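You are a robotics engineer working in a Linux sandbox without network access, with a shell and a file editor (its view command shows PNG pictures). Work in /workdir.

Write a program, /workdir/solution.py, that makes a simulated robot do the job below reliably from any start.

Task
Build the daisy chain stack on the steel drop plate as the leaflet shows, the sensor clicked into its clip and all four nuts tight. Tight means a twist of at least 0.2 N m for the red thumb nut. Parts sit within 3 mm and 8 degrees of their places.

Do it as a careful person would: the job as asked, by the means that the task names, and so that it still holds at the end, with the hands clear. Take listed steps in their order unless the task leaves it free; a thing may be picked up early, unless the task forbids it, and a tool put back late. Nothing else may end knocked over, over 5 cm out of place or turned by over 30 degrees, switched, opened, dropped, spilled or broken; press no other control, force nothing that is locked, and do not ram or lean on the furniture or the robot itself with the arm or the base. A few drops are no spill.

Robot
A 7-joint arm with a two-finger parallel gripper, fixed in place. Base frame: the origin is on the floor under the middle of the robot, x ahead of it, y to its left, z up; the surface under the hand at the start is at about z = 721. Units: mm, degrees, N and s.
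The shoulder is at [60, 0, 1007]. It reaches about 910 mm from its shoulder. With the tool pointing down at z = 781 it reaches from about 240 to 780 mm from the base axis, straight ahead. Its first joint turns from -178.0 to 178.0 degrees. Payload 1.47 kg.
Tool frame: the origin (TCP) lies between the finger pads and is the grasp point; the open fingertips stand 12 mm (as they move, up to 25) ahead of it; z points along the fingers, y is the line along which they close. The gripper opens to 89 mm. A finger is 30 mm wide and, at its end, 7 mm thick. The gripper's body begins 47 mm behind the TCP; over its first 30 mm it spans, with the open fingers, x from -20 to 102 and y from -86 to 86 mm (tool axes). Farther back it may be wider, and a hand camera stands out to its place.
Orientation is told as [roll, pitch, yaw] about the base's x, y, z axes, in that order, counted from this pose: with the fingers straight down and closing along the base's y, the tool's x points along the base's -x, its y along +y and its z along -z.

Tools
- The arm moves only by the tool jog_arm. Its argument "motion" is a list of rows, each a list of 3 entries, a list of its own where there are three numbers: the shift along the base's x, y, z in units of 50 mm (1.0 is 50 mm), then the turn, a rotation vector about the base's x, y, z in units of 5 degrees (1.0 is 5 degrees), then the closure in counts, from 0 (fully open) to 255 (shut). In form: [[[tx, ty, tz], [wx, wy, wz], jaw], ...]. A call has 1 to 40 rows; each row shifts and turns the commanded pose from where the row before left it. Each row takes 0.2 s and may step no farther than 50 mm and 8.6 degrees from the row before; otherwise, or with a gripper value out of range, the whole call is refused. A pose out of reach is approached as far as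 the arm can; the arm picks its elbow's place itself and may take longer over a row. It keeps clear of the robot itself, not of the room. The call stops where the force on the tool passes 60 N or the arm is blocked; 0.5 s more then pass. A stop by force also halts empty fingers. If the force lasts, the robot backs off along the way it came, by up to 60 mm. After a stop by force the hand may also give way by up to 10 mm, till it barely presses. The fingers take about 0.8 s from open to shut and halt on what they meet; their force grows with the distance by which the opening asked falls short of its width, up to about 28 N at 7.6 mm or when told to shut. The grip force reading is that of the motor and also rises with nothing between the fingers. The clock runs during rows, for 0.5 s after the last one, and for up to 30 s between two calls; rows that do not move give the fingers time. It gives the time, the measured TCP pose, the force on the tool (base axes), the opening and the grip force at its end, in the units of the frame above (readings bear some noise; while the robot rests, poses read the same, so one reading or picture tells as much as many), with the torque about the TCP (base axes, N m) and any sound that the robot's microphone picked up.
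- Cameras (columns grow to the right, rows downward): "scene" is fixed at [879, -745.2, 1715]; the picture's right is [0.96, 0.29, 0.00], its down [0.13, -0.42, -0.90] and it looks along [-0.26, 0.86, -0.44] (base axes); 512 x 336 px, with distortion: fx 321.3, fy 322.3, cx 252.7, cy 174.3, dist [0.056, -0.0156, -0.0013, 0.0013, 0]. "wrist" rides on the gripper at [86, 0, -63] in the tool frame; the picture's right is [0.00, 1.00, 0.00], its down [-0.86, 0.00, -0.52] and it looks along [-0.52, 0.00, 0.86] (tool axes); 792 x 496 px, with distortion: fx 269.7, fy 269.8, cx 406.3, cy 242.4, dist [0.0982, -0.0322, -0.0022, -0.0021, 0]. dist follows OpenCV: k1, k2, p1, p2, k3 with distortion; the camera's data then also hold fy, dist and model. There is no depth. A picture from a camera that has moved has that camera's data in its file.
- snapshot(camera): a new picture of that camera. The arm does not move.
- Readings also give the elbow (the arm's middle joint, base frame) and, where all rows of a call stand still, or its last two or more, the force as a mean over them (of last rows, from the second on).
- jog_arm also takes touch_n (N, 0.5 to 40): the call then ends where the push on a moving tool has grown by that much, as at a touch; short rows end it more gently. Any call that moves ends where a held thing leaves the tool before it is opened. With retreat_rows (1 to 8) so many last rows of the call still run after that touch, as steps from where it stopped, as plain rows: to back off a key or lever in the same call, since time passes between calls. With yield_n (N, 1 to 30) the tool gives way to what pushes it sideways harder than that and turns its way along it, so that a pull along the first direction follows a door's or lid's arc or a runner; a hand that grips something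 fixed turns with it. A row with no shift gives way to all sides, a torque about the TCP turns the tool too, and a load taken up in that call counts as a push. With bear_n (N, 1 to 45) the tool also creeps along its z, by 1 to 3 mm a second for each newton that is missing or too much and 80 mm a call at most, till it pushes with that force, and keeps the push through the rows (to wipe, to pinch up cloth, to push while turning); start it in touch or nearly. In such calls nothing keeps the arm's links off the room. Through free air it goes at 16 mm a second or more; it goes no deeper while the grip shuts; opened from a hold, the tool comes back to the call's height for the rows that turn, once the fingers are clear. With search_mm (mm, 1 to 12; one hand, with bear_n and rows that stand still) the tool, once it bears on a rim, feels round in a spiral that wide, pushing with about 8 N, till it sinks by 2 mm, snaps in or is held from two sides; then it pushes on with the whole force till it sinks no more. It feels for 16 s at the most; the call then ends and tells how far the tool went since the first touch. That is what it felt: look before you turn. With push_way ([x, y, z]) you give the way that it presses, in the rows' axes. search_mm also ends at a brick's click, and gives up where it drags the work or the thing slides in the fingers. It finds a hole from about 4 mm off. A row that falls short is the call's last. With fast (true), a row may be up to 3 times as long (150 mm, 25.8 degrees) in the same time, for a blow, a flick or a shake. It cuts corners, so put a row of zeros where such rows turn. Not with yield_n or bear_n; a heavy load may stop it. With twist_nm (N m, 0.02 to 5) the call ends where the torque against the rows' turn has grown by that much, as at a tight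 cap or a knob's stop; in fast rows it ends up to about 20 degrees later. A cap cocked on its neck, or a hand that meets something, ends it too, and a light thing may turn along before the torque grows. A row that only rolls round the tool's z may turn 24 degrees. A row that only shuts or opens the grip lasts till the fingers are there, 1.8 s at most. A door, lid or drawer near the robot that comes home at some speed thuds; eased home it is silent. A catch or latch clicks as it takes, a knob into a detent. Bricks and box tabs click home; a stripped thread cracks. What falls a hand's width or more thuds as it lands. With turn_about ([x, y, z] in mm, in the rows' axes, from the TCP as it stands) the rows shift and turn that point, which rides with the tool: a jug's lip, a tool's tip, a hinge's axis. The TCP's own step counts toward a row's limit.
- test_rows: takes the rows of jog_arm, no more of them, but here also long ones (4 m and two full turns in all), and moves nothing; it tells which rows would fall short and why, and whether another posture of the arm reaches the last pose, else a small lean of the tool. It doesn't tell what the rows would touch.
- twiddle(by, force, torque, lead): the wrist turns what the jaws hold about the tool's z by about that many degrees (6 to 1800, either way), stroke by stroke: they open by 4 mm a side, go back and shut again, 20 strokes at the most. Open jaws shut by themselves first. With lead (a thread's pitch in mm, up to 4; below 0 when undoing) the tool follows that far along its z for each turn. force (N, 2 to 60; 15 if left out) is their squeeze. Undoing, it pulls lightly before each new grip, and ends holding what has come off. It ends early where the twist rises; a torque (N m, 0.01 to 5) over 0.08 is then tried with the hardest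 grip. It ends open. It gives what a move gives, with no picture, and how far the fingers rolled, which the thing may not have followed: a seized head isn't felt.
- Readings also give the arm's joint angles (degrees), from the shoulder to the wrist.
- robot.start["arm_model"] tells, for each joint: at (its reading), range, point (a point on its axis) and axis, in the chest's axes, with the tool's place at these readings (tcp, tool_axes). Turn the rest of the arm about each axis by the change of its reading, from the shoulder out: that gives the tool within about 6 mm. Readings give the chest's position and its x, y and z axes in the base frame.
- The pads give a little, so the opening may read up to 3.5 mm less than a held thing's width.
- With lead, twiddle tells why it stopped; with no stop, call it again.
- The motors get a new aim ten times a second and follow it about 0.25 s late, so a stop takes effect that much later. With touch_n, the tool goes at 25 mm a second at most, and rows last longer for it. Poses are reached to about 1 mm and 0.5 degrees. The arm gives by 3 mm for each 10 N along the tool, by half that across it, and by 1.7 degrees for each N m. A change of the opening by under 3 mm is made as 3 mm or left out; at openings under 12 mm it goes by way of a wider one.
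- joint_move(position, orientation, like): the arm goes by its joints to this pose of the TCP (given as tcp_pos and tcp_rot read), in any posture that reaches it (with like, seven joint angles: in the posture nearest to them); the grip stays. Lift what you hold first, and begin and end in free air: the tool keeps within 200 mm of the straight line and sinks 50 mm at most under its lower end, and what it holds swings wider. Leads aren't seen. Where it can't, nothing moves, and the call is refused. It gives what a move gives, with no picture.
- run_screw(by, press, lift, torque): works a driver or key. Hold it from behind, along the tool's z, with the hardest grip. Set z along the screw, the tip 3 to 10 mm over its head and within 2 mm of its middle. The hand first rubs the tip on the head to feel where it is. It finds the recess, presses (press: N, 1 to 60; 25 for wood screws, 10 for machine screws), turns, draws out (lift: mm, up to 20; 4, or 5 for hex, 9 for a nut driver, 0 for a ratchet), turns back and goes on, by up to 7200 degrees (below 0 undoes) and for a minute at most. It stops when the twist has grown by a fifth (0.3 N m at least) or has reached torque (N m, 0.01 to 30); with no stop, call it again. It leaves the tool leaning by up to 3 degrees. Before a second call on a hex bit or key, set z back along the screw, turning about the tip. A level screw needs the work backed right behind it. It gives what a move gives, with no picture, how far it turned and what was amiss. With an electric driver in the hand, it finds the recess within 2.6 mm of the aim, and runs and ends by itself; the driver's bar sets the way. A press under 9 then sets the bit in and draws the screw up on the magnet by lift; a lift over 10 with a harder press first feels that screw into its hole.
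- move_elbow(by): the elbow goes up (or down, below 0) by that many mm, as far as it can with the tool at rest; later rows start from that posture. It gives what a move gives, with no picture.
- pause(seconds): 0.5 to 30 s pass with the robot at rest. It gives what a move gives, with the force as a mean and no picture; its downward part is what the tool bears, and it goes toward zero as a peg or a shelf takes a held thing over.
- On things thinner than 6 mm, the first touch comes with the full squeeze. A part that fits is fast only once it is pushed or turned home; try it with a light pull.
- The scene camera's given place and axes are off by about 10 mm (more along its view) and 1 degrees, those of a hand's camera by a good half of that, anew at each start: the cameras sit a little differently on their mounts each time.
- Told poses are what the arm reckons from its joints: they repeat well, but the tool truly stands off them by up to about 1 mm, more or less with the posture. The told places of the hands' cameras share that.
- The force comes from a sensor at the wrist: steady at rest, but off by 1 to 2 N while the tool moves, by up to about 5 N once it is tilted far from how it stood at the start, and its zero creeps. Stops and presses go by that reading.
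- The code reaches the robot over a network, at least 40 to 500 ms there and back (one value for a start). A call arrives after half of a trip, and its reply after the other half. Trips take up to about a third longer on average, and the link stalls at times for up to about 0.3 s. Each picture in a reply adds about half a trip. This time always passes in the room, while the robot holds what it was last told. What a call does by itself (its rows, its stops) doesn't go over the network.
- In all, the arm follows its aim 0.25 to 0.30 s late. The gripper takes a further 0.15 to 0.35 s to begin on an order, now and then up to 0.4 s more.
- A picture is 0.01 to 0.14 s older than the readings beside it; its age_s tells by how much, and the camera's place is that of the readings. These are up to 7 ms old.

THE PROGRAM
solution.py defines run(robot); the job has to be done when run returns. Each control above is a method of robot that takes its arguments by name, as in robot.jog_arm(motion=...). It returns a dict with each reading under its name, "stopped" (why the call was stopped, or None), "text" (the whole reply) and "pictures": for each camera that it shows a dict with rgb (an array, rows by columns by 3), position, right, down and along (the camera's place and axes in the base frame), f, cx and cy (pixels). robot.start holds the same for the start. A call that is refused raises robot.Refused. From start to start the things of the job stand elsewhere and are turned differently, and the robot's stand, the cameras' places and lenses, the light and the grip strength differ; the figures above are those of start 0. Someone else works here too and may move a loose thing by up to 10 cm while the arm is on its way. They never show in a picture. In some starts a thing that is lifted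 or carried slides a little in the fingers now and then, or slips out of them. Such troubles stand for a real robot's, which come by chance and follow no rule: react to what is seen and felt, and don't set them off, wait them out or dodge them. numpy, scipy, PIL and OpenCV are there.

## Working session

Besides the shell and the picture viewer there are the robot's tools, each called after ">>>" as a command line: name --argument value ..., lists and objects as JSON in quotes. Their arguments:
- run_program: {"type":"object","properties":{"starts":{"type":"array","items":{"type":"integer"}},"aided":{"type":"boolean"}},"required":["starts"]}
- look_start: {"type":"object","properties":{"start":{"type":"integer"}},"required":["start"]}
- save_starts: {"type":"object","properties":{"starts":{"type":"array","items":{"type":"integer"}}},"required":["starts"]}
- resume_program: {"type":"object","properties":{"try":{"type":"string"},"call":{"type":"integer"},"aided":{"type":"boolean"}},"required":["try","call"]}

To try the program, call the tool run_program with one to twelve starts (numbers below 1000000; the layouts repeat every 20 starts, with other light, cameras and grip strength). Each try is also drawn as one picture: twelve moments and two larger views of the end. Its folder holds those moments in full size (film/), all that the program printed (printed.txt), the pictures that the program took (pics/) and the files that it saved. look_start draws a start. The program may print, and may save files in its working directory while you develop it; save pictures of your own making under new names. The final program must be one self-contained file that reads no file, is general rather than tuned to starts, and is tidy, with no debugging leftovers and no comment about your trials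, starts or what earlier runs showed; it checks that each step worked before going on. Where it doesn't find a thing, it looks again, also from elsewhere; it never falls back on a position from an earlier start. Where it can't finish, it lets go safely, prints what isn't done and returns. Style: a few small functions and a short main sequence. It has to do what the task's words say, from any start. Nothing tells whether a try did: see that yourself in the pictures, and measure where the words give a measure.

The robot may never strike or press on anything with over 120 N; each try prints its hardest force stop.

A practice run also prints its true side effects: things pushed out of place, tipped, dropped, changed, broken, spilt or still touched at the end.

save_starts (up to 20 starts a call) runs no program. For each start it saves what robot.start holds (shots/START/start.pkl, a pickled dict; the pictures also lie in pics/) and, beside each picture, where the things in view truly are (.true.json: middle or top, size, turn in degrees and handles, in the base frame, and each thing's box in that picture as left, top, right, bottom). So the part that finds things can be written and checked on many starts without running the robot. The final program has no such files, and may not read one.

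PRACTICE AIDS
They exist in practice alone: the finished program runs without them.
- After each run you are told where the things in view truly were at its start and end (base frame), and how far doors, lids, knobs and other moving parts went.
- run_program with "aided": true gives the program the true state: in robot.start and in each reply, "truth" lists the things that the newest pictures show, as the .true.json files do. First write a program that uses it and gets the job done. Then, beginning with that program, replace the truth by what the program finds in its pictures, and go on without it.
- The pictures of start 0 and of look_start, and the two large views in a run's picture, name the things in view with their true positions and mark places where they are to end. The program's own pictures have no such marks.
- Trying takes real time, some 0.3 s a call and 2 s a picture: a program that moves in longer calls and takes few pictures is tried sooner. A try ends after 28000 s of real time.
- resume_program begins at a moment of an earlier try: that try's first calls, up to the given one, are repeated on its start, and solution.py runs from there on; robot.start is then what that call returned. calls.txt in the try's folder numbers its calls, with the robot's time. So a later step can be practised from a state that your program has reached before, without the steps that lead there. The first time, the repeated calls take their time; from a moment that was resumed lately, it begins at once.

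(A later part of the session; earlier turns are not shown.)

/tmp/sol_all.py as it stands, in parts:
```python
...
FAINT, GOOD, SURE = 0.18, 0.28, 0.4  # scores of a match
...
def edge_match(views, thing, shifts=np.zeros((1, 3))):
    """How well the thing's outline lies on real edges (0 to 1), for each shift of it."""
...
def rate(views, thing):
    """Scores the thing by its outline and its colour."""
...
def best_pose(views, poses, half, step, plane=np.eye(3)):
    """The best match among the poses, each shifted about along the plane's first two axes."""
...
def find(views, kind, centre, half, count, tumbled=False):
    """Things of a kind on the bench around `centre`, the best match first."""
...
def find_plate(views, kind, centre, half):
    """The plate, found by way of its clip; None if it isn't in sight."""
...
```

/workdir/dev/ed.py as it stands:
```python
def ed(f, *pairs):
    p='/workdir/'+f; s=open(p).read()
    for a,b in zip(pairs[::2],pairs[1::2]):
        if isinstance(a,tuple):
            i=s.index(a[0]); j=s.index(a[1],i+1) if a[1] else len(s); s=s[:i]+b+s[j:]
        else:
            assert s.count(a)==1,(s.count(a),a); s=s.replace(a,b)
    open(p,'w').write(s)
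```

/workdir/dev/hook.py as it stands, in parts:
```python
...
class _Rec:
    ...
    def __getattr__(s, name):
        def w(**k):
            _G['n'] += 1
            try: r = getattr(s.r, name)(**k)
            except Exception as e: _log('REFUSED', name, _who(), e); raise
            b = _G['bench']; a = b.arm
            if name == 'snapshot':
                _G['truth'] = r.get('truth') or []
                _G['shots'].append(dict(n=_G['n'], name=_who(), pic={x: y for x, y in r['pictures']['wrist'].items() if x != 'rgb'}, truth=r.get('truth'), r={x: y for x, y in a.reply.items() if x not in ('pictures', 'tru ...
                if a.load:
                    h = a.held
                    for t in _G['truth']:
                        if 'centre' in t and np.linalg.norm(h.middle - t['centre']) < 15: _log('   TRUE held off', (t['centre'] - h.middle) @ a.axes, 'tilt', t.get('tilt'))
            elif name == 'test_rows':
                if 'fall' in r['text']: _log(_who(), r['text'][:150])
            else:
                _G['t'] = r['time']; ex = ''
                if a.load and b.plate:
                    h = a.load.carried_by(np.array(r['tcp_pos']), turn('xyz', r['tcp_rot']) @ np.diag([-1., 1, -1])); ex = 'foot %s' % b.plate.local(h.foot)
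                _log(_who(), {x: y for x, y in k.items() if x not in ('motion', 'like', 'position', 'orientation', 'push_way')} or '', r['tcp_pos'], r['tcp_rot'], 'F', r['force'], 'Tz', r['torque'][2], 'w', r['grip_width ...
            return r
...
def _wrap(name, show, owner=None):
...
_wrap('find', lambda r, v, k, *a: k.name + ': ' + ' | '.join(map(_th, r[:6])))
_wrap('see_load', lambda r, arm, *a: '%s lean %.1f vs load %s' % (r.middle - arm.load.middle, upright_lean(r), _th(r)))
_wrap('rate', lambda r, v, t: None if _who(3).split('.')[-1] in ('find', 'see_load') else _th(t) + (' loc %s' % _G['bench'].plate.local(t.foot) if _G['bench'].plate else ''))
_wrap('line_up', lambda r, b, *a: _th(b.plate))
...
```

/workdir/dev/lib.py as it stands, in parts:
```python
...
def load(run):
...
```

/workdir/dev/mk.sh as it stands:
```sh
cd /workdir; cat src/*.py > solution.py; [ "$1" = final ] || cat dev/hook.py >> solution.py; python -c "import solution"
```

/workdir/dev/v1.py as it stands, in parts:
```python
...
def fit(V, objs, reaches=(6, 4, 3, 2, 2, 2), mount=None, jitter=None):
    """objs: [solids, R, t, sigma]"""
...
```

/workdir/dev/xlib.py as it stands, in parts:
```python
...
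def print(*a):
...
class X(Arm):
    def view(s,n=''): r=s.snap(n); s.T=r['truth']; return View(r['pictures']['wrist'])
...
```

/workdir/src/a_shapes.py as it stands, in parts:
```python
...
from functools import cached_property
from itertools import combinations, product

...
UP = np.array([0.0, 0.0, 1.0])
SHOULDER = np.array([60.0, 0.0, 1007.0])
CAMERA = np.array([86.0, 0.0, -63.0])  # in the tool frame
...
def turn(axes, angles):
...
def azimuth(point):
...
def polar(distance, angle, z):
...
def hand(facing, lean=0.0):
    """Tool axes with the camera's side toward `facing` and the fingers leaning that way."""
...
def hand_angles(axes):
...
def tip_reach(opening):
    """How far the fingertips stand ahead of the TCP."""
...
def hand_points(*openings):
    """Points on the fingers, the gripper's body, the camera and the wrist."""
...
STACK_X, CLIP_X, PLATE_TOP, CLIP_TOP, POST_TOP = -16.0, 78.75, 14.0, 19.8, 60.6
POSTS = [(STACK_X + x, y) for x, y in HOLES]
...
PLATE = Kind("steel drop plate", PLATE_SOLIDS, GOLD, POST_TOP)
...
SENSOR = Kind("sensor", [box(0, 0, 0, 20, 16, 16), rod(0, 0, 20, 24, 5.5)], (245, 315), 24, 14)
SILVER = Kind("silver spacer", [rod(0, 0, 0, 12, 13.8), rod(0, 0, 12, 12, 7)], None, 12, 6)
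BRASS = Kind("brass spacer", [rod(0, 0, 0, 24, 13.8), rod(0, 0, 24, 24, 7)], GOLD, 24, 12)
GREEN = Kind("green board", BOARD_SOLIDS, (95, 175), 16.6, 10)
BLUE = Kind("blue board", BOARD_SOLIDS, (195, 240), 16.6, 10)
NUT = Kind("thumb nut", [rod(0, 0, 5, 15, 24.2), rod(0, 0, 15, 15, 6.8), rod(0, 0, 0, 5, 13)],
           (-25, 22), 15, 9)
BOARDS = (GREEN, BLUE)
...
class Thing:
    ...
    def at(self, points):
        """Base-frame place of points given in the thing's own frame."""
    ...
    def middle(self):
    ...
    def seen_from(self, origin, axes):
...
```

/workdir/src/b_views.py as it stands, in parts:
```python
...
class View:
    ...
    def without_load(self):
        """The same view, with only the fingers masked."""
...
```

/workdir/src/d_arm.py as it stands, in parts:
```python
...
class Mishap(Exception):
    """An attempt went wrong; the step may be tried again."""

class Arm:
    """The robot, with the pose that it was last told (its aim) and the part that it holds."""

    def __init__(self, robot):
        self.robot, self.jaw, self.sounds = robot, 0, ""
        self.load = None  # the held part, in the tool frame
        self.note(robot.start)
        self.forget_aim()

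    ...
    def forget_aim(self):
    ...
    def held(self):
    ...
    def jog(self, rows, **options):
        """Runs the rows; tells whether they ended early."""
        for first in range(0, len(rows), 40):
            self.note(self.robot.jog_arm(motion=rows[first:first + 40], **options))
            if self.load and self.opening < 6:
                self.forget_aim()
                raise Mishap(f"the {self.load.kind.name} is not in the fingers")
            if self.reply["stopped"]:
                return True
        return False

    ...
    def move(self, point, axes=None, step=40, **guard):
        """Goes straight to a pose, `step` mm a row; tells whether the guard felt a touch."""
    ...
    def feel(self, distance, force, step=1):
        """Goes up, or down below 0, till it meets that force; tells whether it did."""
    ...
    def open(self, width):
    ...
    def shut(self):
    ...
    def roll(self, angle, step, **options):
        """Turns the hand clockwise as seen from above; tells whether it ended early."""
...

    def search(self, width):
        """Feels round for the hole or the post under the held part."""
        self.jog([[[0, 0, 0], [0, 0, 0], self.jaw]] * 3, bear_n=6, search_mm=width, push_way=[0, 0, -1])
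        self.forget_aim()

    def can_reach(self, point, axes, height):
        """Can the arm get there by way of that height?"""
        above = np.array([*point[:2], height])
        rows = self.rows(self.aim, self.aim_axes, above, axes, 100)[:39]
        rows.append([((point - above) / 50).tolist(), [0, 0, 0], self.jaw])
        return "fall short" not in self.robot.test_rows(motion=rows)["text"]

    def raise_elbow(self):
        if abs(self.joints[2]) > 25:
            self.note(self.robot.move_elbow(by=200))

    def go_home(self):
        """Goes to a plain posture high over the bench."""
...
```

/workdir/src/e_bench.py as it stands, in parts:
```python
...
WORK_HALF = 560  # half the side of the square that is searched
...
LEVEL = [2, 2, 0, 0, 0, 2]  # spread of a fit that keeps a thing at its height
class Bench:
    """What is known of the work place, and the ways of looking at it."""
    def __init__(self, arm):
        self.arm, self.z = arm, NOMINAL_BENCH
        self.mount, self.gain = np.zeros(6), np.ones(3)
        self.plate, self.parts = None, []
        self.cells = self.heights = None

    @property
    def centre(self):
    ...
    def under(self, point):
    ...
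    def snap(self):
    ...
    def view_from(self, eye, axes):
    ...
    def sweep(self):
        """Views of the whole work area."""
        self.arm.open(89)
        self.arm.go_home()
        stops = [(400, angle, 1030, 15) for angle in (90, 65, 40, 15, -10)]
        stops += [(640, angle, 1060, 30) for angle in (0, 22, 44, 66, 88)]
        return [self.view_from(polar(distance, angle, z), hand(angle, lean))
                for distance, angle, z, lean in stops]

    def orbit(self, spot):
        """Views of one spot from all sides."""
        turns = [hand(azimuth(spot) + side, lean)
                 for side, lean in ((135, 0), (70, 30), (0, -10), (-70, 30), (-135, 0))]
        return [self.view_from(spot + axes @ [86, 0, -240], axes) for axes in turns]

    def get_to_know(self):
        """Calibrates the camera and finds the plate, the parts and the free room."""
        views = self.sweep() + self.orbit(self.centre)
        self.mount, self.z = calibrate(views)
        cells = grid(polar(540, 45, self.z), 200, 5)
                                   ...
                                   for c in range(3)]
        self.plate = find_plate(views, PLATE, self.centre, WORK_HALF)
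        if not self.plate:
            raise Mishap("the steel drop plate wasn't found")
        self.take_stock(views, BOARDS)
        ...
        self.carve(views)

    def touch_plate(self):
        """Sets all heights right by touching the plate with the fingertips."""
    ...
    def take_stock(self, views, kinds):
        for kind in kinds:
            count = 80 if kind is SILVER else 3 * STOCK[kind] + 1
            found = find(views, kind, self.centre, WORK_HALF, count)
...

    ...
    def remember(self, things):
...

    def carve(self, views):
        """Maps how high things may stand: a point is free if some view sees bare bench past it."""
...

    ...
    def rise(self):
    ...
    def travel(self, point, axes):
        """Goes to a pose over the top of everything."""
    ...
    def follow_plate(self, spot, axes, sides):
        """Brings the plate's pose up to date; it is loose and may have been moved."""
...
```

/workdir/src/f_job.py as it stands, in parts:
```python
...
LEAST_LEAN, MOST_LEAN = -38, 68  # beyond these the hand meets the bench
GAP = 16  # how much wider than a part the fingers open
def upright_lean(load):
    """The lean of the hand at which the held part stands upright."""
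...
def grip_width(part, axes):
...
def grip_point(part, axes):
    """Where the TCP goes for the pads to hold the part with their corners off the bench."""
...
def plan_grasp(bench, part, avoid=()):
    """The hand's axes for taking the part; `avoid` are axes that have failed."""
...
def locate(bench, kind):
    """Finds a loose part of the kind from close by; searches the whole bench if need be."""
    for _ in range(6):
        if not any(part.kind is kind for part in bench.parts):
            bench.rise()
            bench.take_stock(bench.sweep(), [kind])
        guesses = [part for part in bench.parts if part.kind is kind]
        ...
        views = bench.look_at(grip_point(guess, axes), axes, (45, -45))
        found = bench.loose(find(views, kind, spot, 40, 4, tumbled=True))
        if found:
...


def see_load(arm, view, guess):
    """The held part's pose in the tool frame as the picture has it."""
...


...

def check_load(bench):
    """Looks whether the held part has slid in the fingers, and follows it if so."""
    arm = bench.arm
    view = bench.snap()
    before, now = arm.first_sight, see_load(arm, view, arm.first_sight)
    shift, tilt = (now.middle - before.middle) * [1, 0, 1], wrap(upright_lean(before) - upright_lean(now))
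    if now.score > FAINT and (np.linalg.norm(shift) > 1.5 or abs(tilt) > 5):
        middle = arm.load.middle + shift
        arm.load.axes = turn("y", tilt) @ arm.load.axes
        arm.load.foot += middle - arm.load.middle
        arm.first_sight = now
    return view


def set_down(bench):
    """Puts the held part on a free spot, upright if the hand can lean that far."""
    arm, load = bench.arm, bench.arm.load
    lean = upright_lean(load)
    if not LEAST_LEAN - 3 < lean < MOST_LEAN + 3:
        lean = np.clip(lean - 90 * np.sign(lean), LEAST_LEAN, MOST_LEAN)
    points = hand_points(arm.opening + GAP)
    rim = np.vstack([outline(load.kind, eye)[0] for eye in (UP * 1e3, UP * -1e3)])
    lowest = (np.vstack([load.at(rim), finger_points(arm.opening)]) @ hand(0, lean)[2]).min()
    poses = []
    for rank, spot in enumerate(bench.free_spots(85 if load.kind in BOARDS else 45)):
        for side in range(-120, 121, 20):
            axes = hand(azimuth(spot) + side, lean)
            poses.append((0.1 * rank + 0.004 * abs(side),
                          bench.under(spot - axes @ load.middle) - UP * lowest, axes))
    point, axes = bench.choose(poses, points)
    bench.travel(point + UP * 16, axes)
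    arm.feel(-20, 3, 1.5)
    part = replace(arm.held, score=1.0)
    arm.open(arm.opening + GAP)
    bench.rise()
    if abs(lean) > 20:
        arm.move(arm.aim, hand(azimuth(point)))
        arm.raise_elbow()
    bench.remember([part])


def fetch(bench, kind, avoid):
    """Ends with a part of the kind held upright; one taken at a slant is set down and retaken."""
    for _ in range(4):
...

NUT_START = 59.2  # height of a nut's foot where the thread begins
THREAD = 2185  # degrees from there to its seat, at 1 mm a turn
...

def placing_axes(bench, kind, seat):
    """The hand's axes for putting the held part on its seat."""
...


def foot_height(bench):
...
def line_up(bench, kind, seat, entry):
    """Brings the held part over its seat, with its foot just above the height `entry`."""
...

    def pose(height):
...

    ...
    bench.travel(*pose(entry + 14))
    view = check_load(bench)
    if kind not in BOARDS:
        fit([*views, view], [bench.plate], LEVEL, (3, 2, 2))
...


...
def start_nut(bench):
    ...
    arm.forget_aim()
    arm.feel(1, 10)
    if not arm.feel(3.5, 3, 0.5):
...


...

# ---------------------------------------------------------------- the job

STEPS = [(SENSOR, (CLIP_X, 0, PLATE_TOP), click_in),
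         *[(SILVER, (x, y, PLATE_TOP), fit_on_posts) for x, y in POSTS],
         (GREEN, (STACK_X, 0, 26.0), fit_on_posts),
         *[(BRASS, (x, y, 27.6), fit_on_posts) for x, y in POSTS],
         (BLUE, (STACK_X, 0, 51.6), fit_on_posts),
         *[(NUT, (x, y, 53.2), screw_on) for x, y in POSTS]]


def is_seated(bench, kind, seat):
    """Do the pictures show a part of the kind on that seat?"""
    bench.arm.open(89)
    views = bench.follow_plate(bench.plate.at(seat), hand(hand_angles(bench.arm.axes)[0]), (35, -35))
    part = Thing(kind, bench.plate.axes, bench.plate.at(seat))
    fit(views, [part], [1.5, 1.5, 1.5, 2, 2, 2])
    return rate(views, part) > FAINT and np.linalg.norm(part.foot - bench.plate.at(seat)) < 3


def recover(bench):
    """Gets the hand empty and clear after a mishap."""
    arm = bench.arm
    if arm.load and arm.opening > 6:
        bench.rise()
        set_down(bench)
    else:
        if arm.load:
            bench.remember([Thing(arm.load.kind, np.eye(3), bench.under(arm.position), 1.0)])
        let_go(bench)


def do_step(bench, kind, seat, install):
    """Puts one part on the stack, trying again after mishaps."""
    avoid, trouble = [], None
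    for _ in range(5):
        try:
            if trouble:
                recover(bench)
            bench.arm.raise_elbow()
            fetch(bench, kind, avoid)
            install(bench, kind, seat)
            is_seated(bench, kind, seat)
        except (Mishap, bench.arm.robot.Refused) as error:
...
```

```bash
cd /workdir; python - <<'E'
exec(open('dev/ed.py').read())
ed('src/d_arm.py',
'''        self.load = None  # the held part, in the tool frame
''','''        self.load = None  # the held part, in the tool frame
        self.load_sighting = 0.0  # where it showed in the picture when it was taken
''',
'''            if self.load and self.opening < 6:
                self.forget_aim()
                raise Mishap(f"the {self.load.kind.name} is not in the fingers")
''','''            if self.load and (self.opening < 6 or "left the tool" in str(self.reply["stopped"])):
                part, self.load = self.held, None
                self.forget_aim()
                raise Slip(part)
''',
'''class Arm:''','''class Slip(Mishap):
    def __init__(self, part):
        super().__init__(f"the {part.kind.name} slipped out of the fingers")
        self.part = part


class Arm:''',
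('    def search(','    def can_reach'),'',
('        if abs(self.joints[2]) > 25','            self.note'),'''        sideways = turn("z", azimuth(self.position))[:, 1]
        if abs((self.reply["elbow"] - SHOULDER) @ sideways) > 50:
''')
ed('src/e_bench.py',
'''        self.cells = self.heights = None
''','''        self.cells = self.heights = None
        self.sweep_offsets = cycle([(0, 0), (-60, 12), (50, -10)])
''',
('        """Views of the whole work area."""','    def orbit'),'''        """Views of the whole work area, from other places each time."""
        self.arm.open(89)
        self.arm.go_home()
        out, round_by = next(self.sweep_offsets)
        stops = [(400 + out, angle, 1030, 15) for angle in (90, 65, 40, 15, -10)]
        stops += [(640 - abs(out), angle, 1060, 30) for angle in (0, 22, 44, 66, 88)]
        return [self.view_from(polar(distance, angle + round_by, z), hand(angle + round_by, lean))
                for distance, angle, z, lean in stops]

''',
'''        self.plate = find_plate(views, PLATE, self.centre, WORK_HALF)
''','''        self.plate = (find_plate(views, PLATE, self.centre, WORK_HALF)
                      or find_plate(self.sweep(), PLATE, self.centre, WORK_HALF))
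''','count = 80 if','count = 110 if')
ed('src/a_shapes.py','import combinations, product','import combinations, cycle, product')
ed('src/f_job.py',
'''    for _ in range(6):
        if not any(part.kind is kind for part in bench.parts):
            bench.rise()
''','''    bench.arm.open(89)
    for _ in range(6):
        if not any(part.kind is kind for part in bench.parts):
''',
'find(views, kind, spot, 40, 4, tumbled=True))','find(views, kind, spot, 170 if kind in BOARDS else 40, 4, tumbled=True))',
('def see_load','def set_down'),'''def sight_load(arm, view):
    """How far the held part shows off its known place, across the line of sight."""
    across = np.cross(arm.load.middle - CAMERA, [0, 1, 0])
    shifts = np.arange(-8, 8.1, 0.1)
    ways = np.outer(shifts, arm.axes @ across / np.linalg.norm(across))
    return shifts[edge_match([view.without_load()], arm.held, ways).argmax()]


def grasp(bench, part, axes):
    """Has a last look at the part and closes the fingers on it."""
    arm, width = bench.arm, grip_width(part, axes)
    arm.open(width + GAP)
    bench.travel(grip_point(part, axes) + UP * 28, axes)
    views = [bench.snap()]
    fit(views, [part], LEVEL)
    if rate(views, part) < FAINT:
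        raise Mishap(f"the {part.kind.name} has moved")
    point = grip_point(part, axes)
    if arm.move(point, step=3, touch_n=4):
        if arm.position[2] > point[2] + 4.5:
            raise Mishap("something is in the fingers' way")
        arm.move(arm.aim + UP)
    arm.shut()
    if not width - 3 < arm.opening < width + 2:
        raise Mishap(f"the {part.kind.name} isn't gripped squarely")
    arm.load = part.seen_from(arm.position, axes)
    arm.load.foot[1] -= arm.load.middle[1]


def pick(bench, part, avoid):
    """Takes the part and lifts it."""
    axes = plan_grasp(bench, part, avoid)
    try:
        grasp(bench, part, axes)
    except Mishap:
        avoid.append(axes)
        bench.remember([replace(part, score=part.score / 2)])
        raise
    bench.arm.load_sighting = sight_load(bench.arm, bench.snap())
    bench.rise()


''',
('    lean = upright_lean(load)\n    if not LEAST','    points = hand_points(arm.opening'),'''    lean, best_side = upright_lean(load), 0
    if not LEAST_LEAN - 3 < lean < MOST_LEAN + 3:
        lean, best_side = np.clip(lean - 90 * np.sign(lean), LEAST_LEAN, MOST_LEAN), 90
''',
'0.1 * rank + 0.004 * abs(side),','0.1 * rank + 0.02 * abs(abs(side) - best_side),',
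'range(-120, 121, 20)','range(-120, 121, 30)',
'''        check_load(bench)
        set_down(bench)
''','''        set_down(bench)
''',
('NUT_START = ','def placing_axes'),'''NUT_START = 59.2  # height of a nut's foot where the thread begins; its pitch is 1 mm
WRIST_RANGE = 160
TIGHT = 0.3
DABS = [(0, 0), (1.4, 0), (-1.4, 0), (0, 1.4), (0, -1.4), (2.6, 0), (-2.6, 0),
        *product((1.5, -1.5), repeat=2)]


''',
('    view = check_load(bench)\n    if kind not in BOARDS','# ---------------------------------------------------------------- the job'),'''    view = bench.snap()
    if abs(sight_load(arm, view) - arm.load_sighting) > 1.2:
        raise Mishap(f"the {kind.name} has slid in the fingers")
    if kind not in BOARDS:
        fit([*views, view], [bench.plate], LEVEL, (3, 2, 2))
        if edge_match([view], bench.plate)[0] < FAINT:
            raise Mishap("the plate has moved")
    for height in (7, 3.5):
        arm.move(*pose(entry + height))


def feel_way_in(bench, inside):
    """Lowers the held part's foot below that height, dabbing round for the opening if it catches."""
    arm = bench.arm
    above = arm.aim
    for x, y in DABS:
        if x or y:
            arm.feel(above[2] - arm.aim[2], 8, 3)
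            arm.move(above + hand(hand_angles(arm.axes)[0]) @ [x, y, 0])
        arm.feel(inside - 2.5 - foot_height(bench), 4)
        if foot_height(bench) < inside:
            return
    raise Mishap(f"the {arm.load.kind.name} doesn't find its way in")


def put_on(bench, kind, seat):
    """Starts the held part on its way: into the clip's mouth or over the tips of the posts."""
    entry, inside = {SENSOR: (CLIP_TOP, CLIP_TOP - 1.2),
                     NUT: (POST_TOP + 1, NUT_START + 1.5)}.get(kind, (POST_TOP, POST_TOP - 3.5))
    line_up(bench, kind, seat, entry)
    feel_way_in(bench, inside)


def lower_home(bench, height):
    """Slides the held part down its posts."""
    for step in (4, 2, 2):
        if foot_height(bench) > height + 1:
            bench.arm.feel(height - foot_height(bench), 7, step)
    if foot_height(bench) > height + 2.5:
        raise Mishap(f"the {bench.arm.load.kind.name} didn't go home")


def press_till_snap(arm):
    """Presses harder and harder till a snap is heard, then eases off; tells whether it was."""
    for _ in range(16):
        if "snap" in arm.sounds or arm.force[2] > 46:
            break
        arm.feel(-3 if arm.force[2] < 22 else -1.5, 20)
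    arm.feel(max(1.0, 0.45 * arm.force[2]), 40, 3)
    return "snap" in arm.sounds


def click_in(bench, height):
    """Snaps the held sensor into its clip; the fingertips push its top if the pads won't hold."""
    arm = bench.arm
    top = arm.held.foot * [1, 1, 0] + UP * (bench.z + height + 20)
    if press_till_snap(arm):
        return
    arm.open(28)
    arm.move(arm.aim + UP * 22)
    arm.open(9)
    arm.move(top + UP * (tip_reach(9) + 6))
    arm.feel(-8, 3)
    if not press_till_snap(arm):
        raise Mishap("the sensor didn't click in")


def start_thread(bench):
    """Turns the nut under a light push till a light pull shows that the thread has it."""
    arm, turned = bench.arm, 0.0
    for _ in range(2):
        turned += WRIST_RANGE - arm.joints[6]
        arm.roll(WRIST_RANGE - arm.joints[6], 12, bear_n=4)
        arm.forget_aim()
        height = arm.position[2]
        arm.feel(1, 10)
        if arm.feel(3.5, 3, 0.5):
            return turned
        arm.feel(-6, 3)
        arm.roll(-WRIST_RANGE - arm.joints[6], 12)
    raise Mishap("the nut didn't take the thread")


def regrip_nut(arm, height):
    arm.open(38)
    arm.roll(-WRIST_RANGE - arm.joints[6], 23.5)
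    arm.move(np.array([*arm.aim[:2], height]))
    arm.shut()
    if not 21 < arm.opening < 27:
        raise Mishap("the nut isn't between the fingers")


def screw_down(bench, height):
    """Runs the held nut down in long strokes and tightens it in a slow one."""
    arm = bench.arm
    left = 360 * (min(foot_height(bench), NUT_START) - height)
    lowest = bench.z + height + arm.load.foot[2]
    if left > 1200:
        left -= start_thread(bench)
    seated = False
    for _ in range(16):
        regrip_nut(arm, lowest + max(left, 0) / 360)
        if seated and arm.roll(58, 1.5, twist_nm=TIGHT):
            return
        before, free = arm.joints[6], left - 150
        seated = free > 30 and arm.roll(min(free, WRIST_RANGE - before), 23.5, twist_nm=0.15)
        if not seated and arm.joints[6] < WRIST_RANGE - 30:
            seated = arm.roll(WRIST_RANGE - arm.joints[6], 8.1, twist_nm=0.12)
        left -= arm.joints[6] - before
    raise Mishap("the nut doesn't come tight")


''',
('STEPS = [',None),'''STEPS = [(SENSOR, (CLIP_X, 0, PLATE_TOP), click_in),
         *[(SILVER, (x, y, PLATE_TOP), lower_home) for x, y in POSTS],
         (GREEN, (STACK_X, 0, 26.0), lower_home),
         *[(BRASS, (x, y, 27.6), lower_home) for x, y in POSTS],
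         (BLUE, (STACK_X, 0, 51.6), lower_home),
         *[(NUT, (x, y, 53.2), screw_down) for x, y in POSTS]]


def let_go(bench):
    bench.arm.open(max(bench.arm.opening, 14) + 12)
    bench.rise()


def on_seat(bench, kind, seat):
    """The part of that kind which the pictures show on the seat, or None."""
    bench.arm.open(89)
    place = bench.plate.at(seat)
    views = bench.follow_plate(place, hand(hand_angles(bench.arm.axes)[0]), (35, -35))
    part = best_pose(views, [Thing(kind, bench.plate.axes, bench.plate.at(seat) + UP * lift)
                             for lift in range(10 if kind is NUT else 2)], 1, 1)
    fit(views, [part], [1, 1, 1, 0, 0, 2], (2, 2))
    return part if rate(views, part) > FAINT else None


def recover(bench, trouble):
    """Gets the hand empty and clear after a mishap. A part that sticks is left where it is."""
    arm = bench.arm
    if isinstance(trouble, Slip):
        bench.remember([Thing(trouble.part.kind, np.eye(3), bench.under(trouble.part.foot), 1.0)])
    if arm.load and not arm.feel(max(2, bench.clear_height - arm.aim[2]), 9, 3):
        set_down(bench)
    else:
        let_go(bench)


def do_step(bench, kind, seat, secure):
    """Puts one part on the stack, trying again after mishaps."""
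    avoid, trouble, part = [], None, None
    bench.arm.sounds = ""
    for _ in range(7):
        try:
            if trouble:
                recover(bench, trouble)
                part = on_seat(bench, kind, seat)
            bench.arm.raise_elbow()
            if part and secure is lower_home:
                return
            if part:
                grasp(bench, part, plan_grasp(bench, part))
            else:
                fetch(bench, kind, avoid)
                put_on(bench, kind, seat)
            secure(bench, seat[2])
            let_go(bench)
            if on_seat(bench, kind, seat):
                return
            raise Mishap(f"the {kind.name} doesn't show on its seat")
        except (Mishap, bench.arm.robot.Refused) as error:
            trouble = error
    raise trouble


def run(robot):
    bench, done = Bench(Arm(robot)), 0
    try:
        bench.get_to_know()
        bench.touch_plate()
        for kind, seat, secure in STEPS:
            do_step(bench, kind, seat, secure)
            bench.add_to_stack(kind, seat)
            done += 1
    except (Mishap, robot.Refused) as error:
        print(f"Stopped: {error}. Not fitted:", ", ".join(kind.name for kind, _, _ in STEPS[done:]))
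        try:
            recover(bench, error)
        except (Mishap, robot.Refused):
            bench.arm.open(89)
''')
ed('src/e_bench.py','''    def carve(self''','''    def add_to_stack(self, kind, seat):
        """Notes that a part now covers some of the plate."""
        x, y, z = seat
        covers = [(shape, u + x, v + y, low + z, high + z, a + 1, b + 1)
                  for shape, u, v, low, high, a, b in kind.solids if high > low]
        self.plate.kind = replace(PLATE, covers=(*self.plate.kind.covers, *covers))

    def carve(self''')
ed('src/f_job.py','''        height = arm.position[2]
        arm.feel(1, 10)''','''        arm.feel(1, 10)''')
ed('dev/hook.py',("_wrap('see_load'","_wrap('rate'"),'''_wrap('sight_load', lambda r, arm, *a: '%.1f' % r)
''',"'J3,7 %.0f %.0f' % (r['joint angles'][2], r['joint angles'][6])","'J7 %.0f' % r['joint angles'][6]")
E
sh dev/mk.sh; grep -n "nut\|roll" dev/v1.py | head -30
```

```text
(no output)
```

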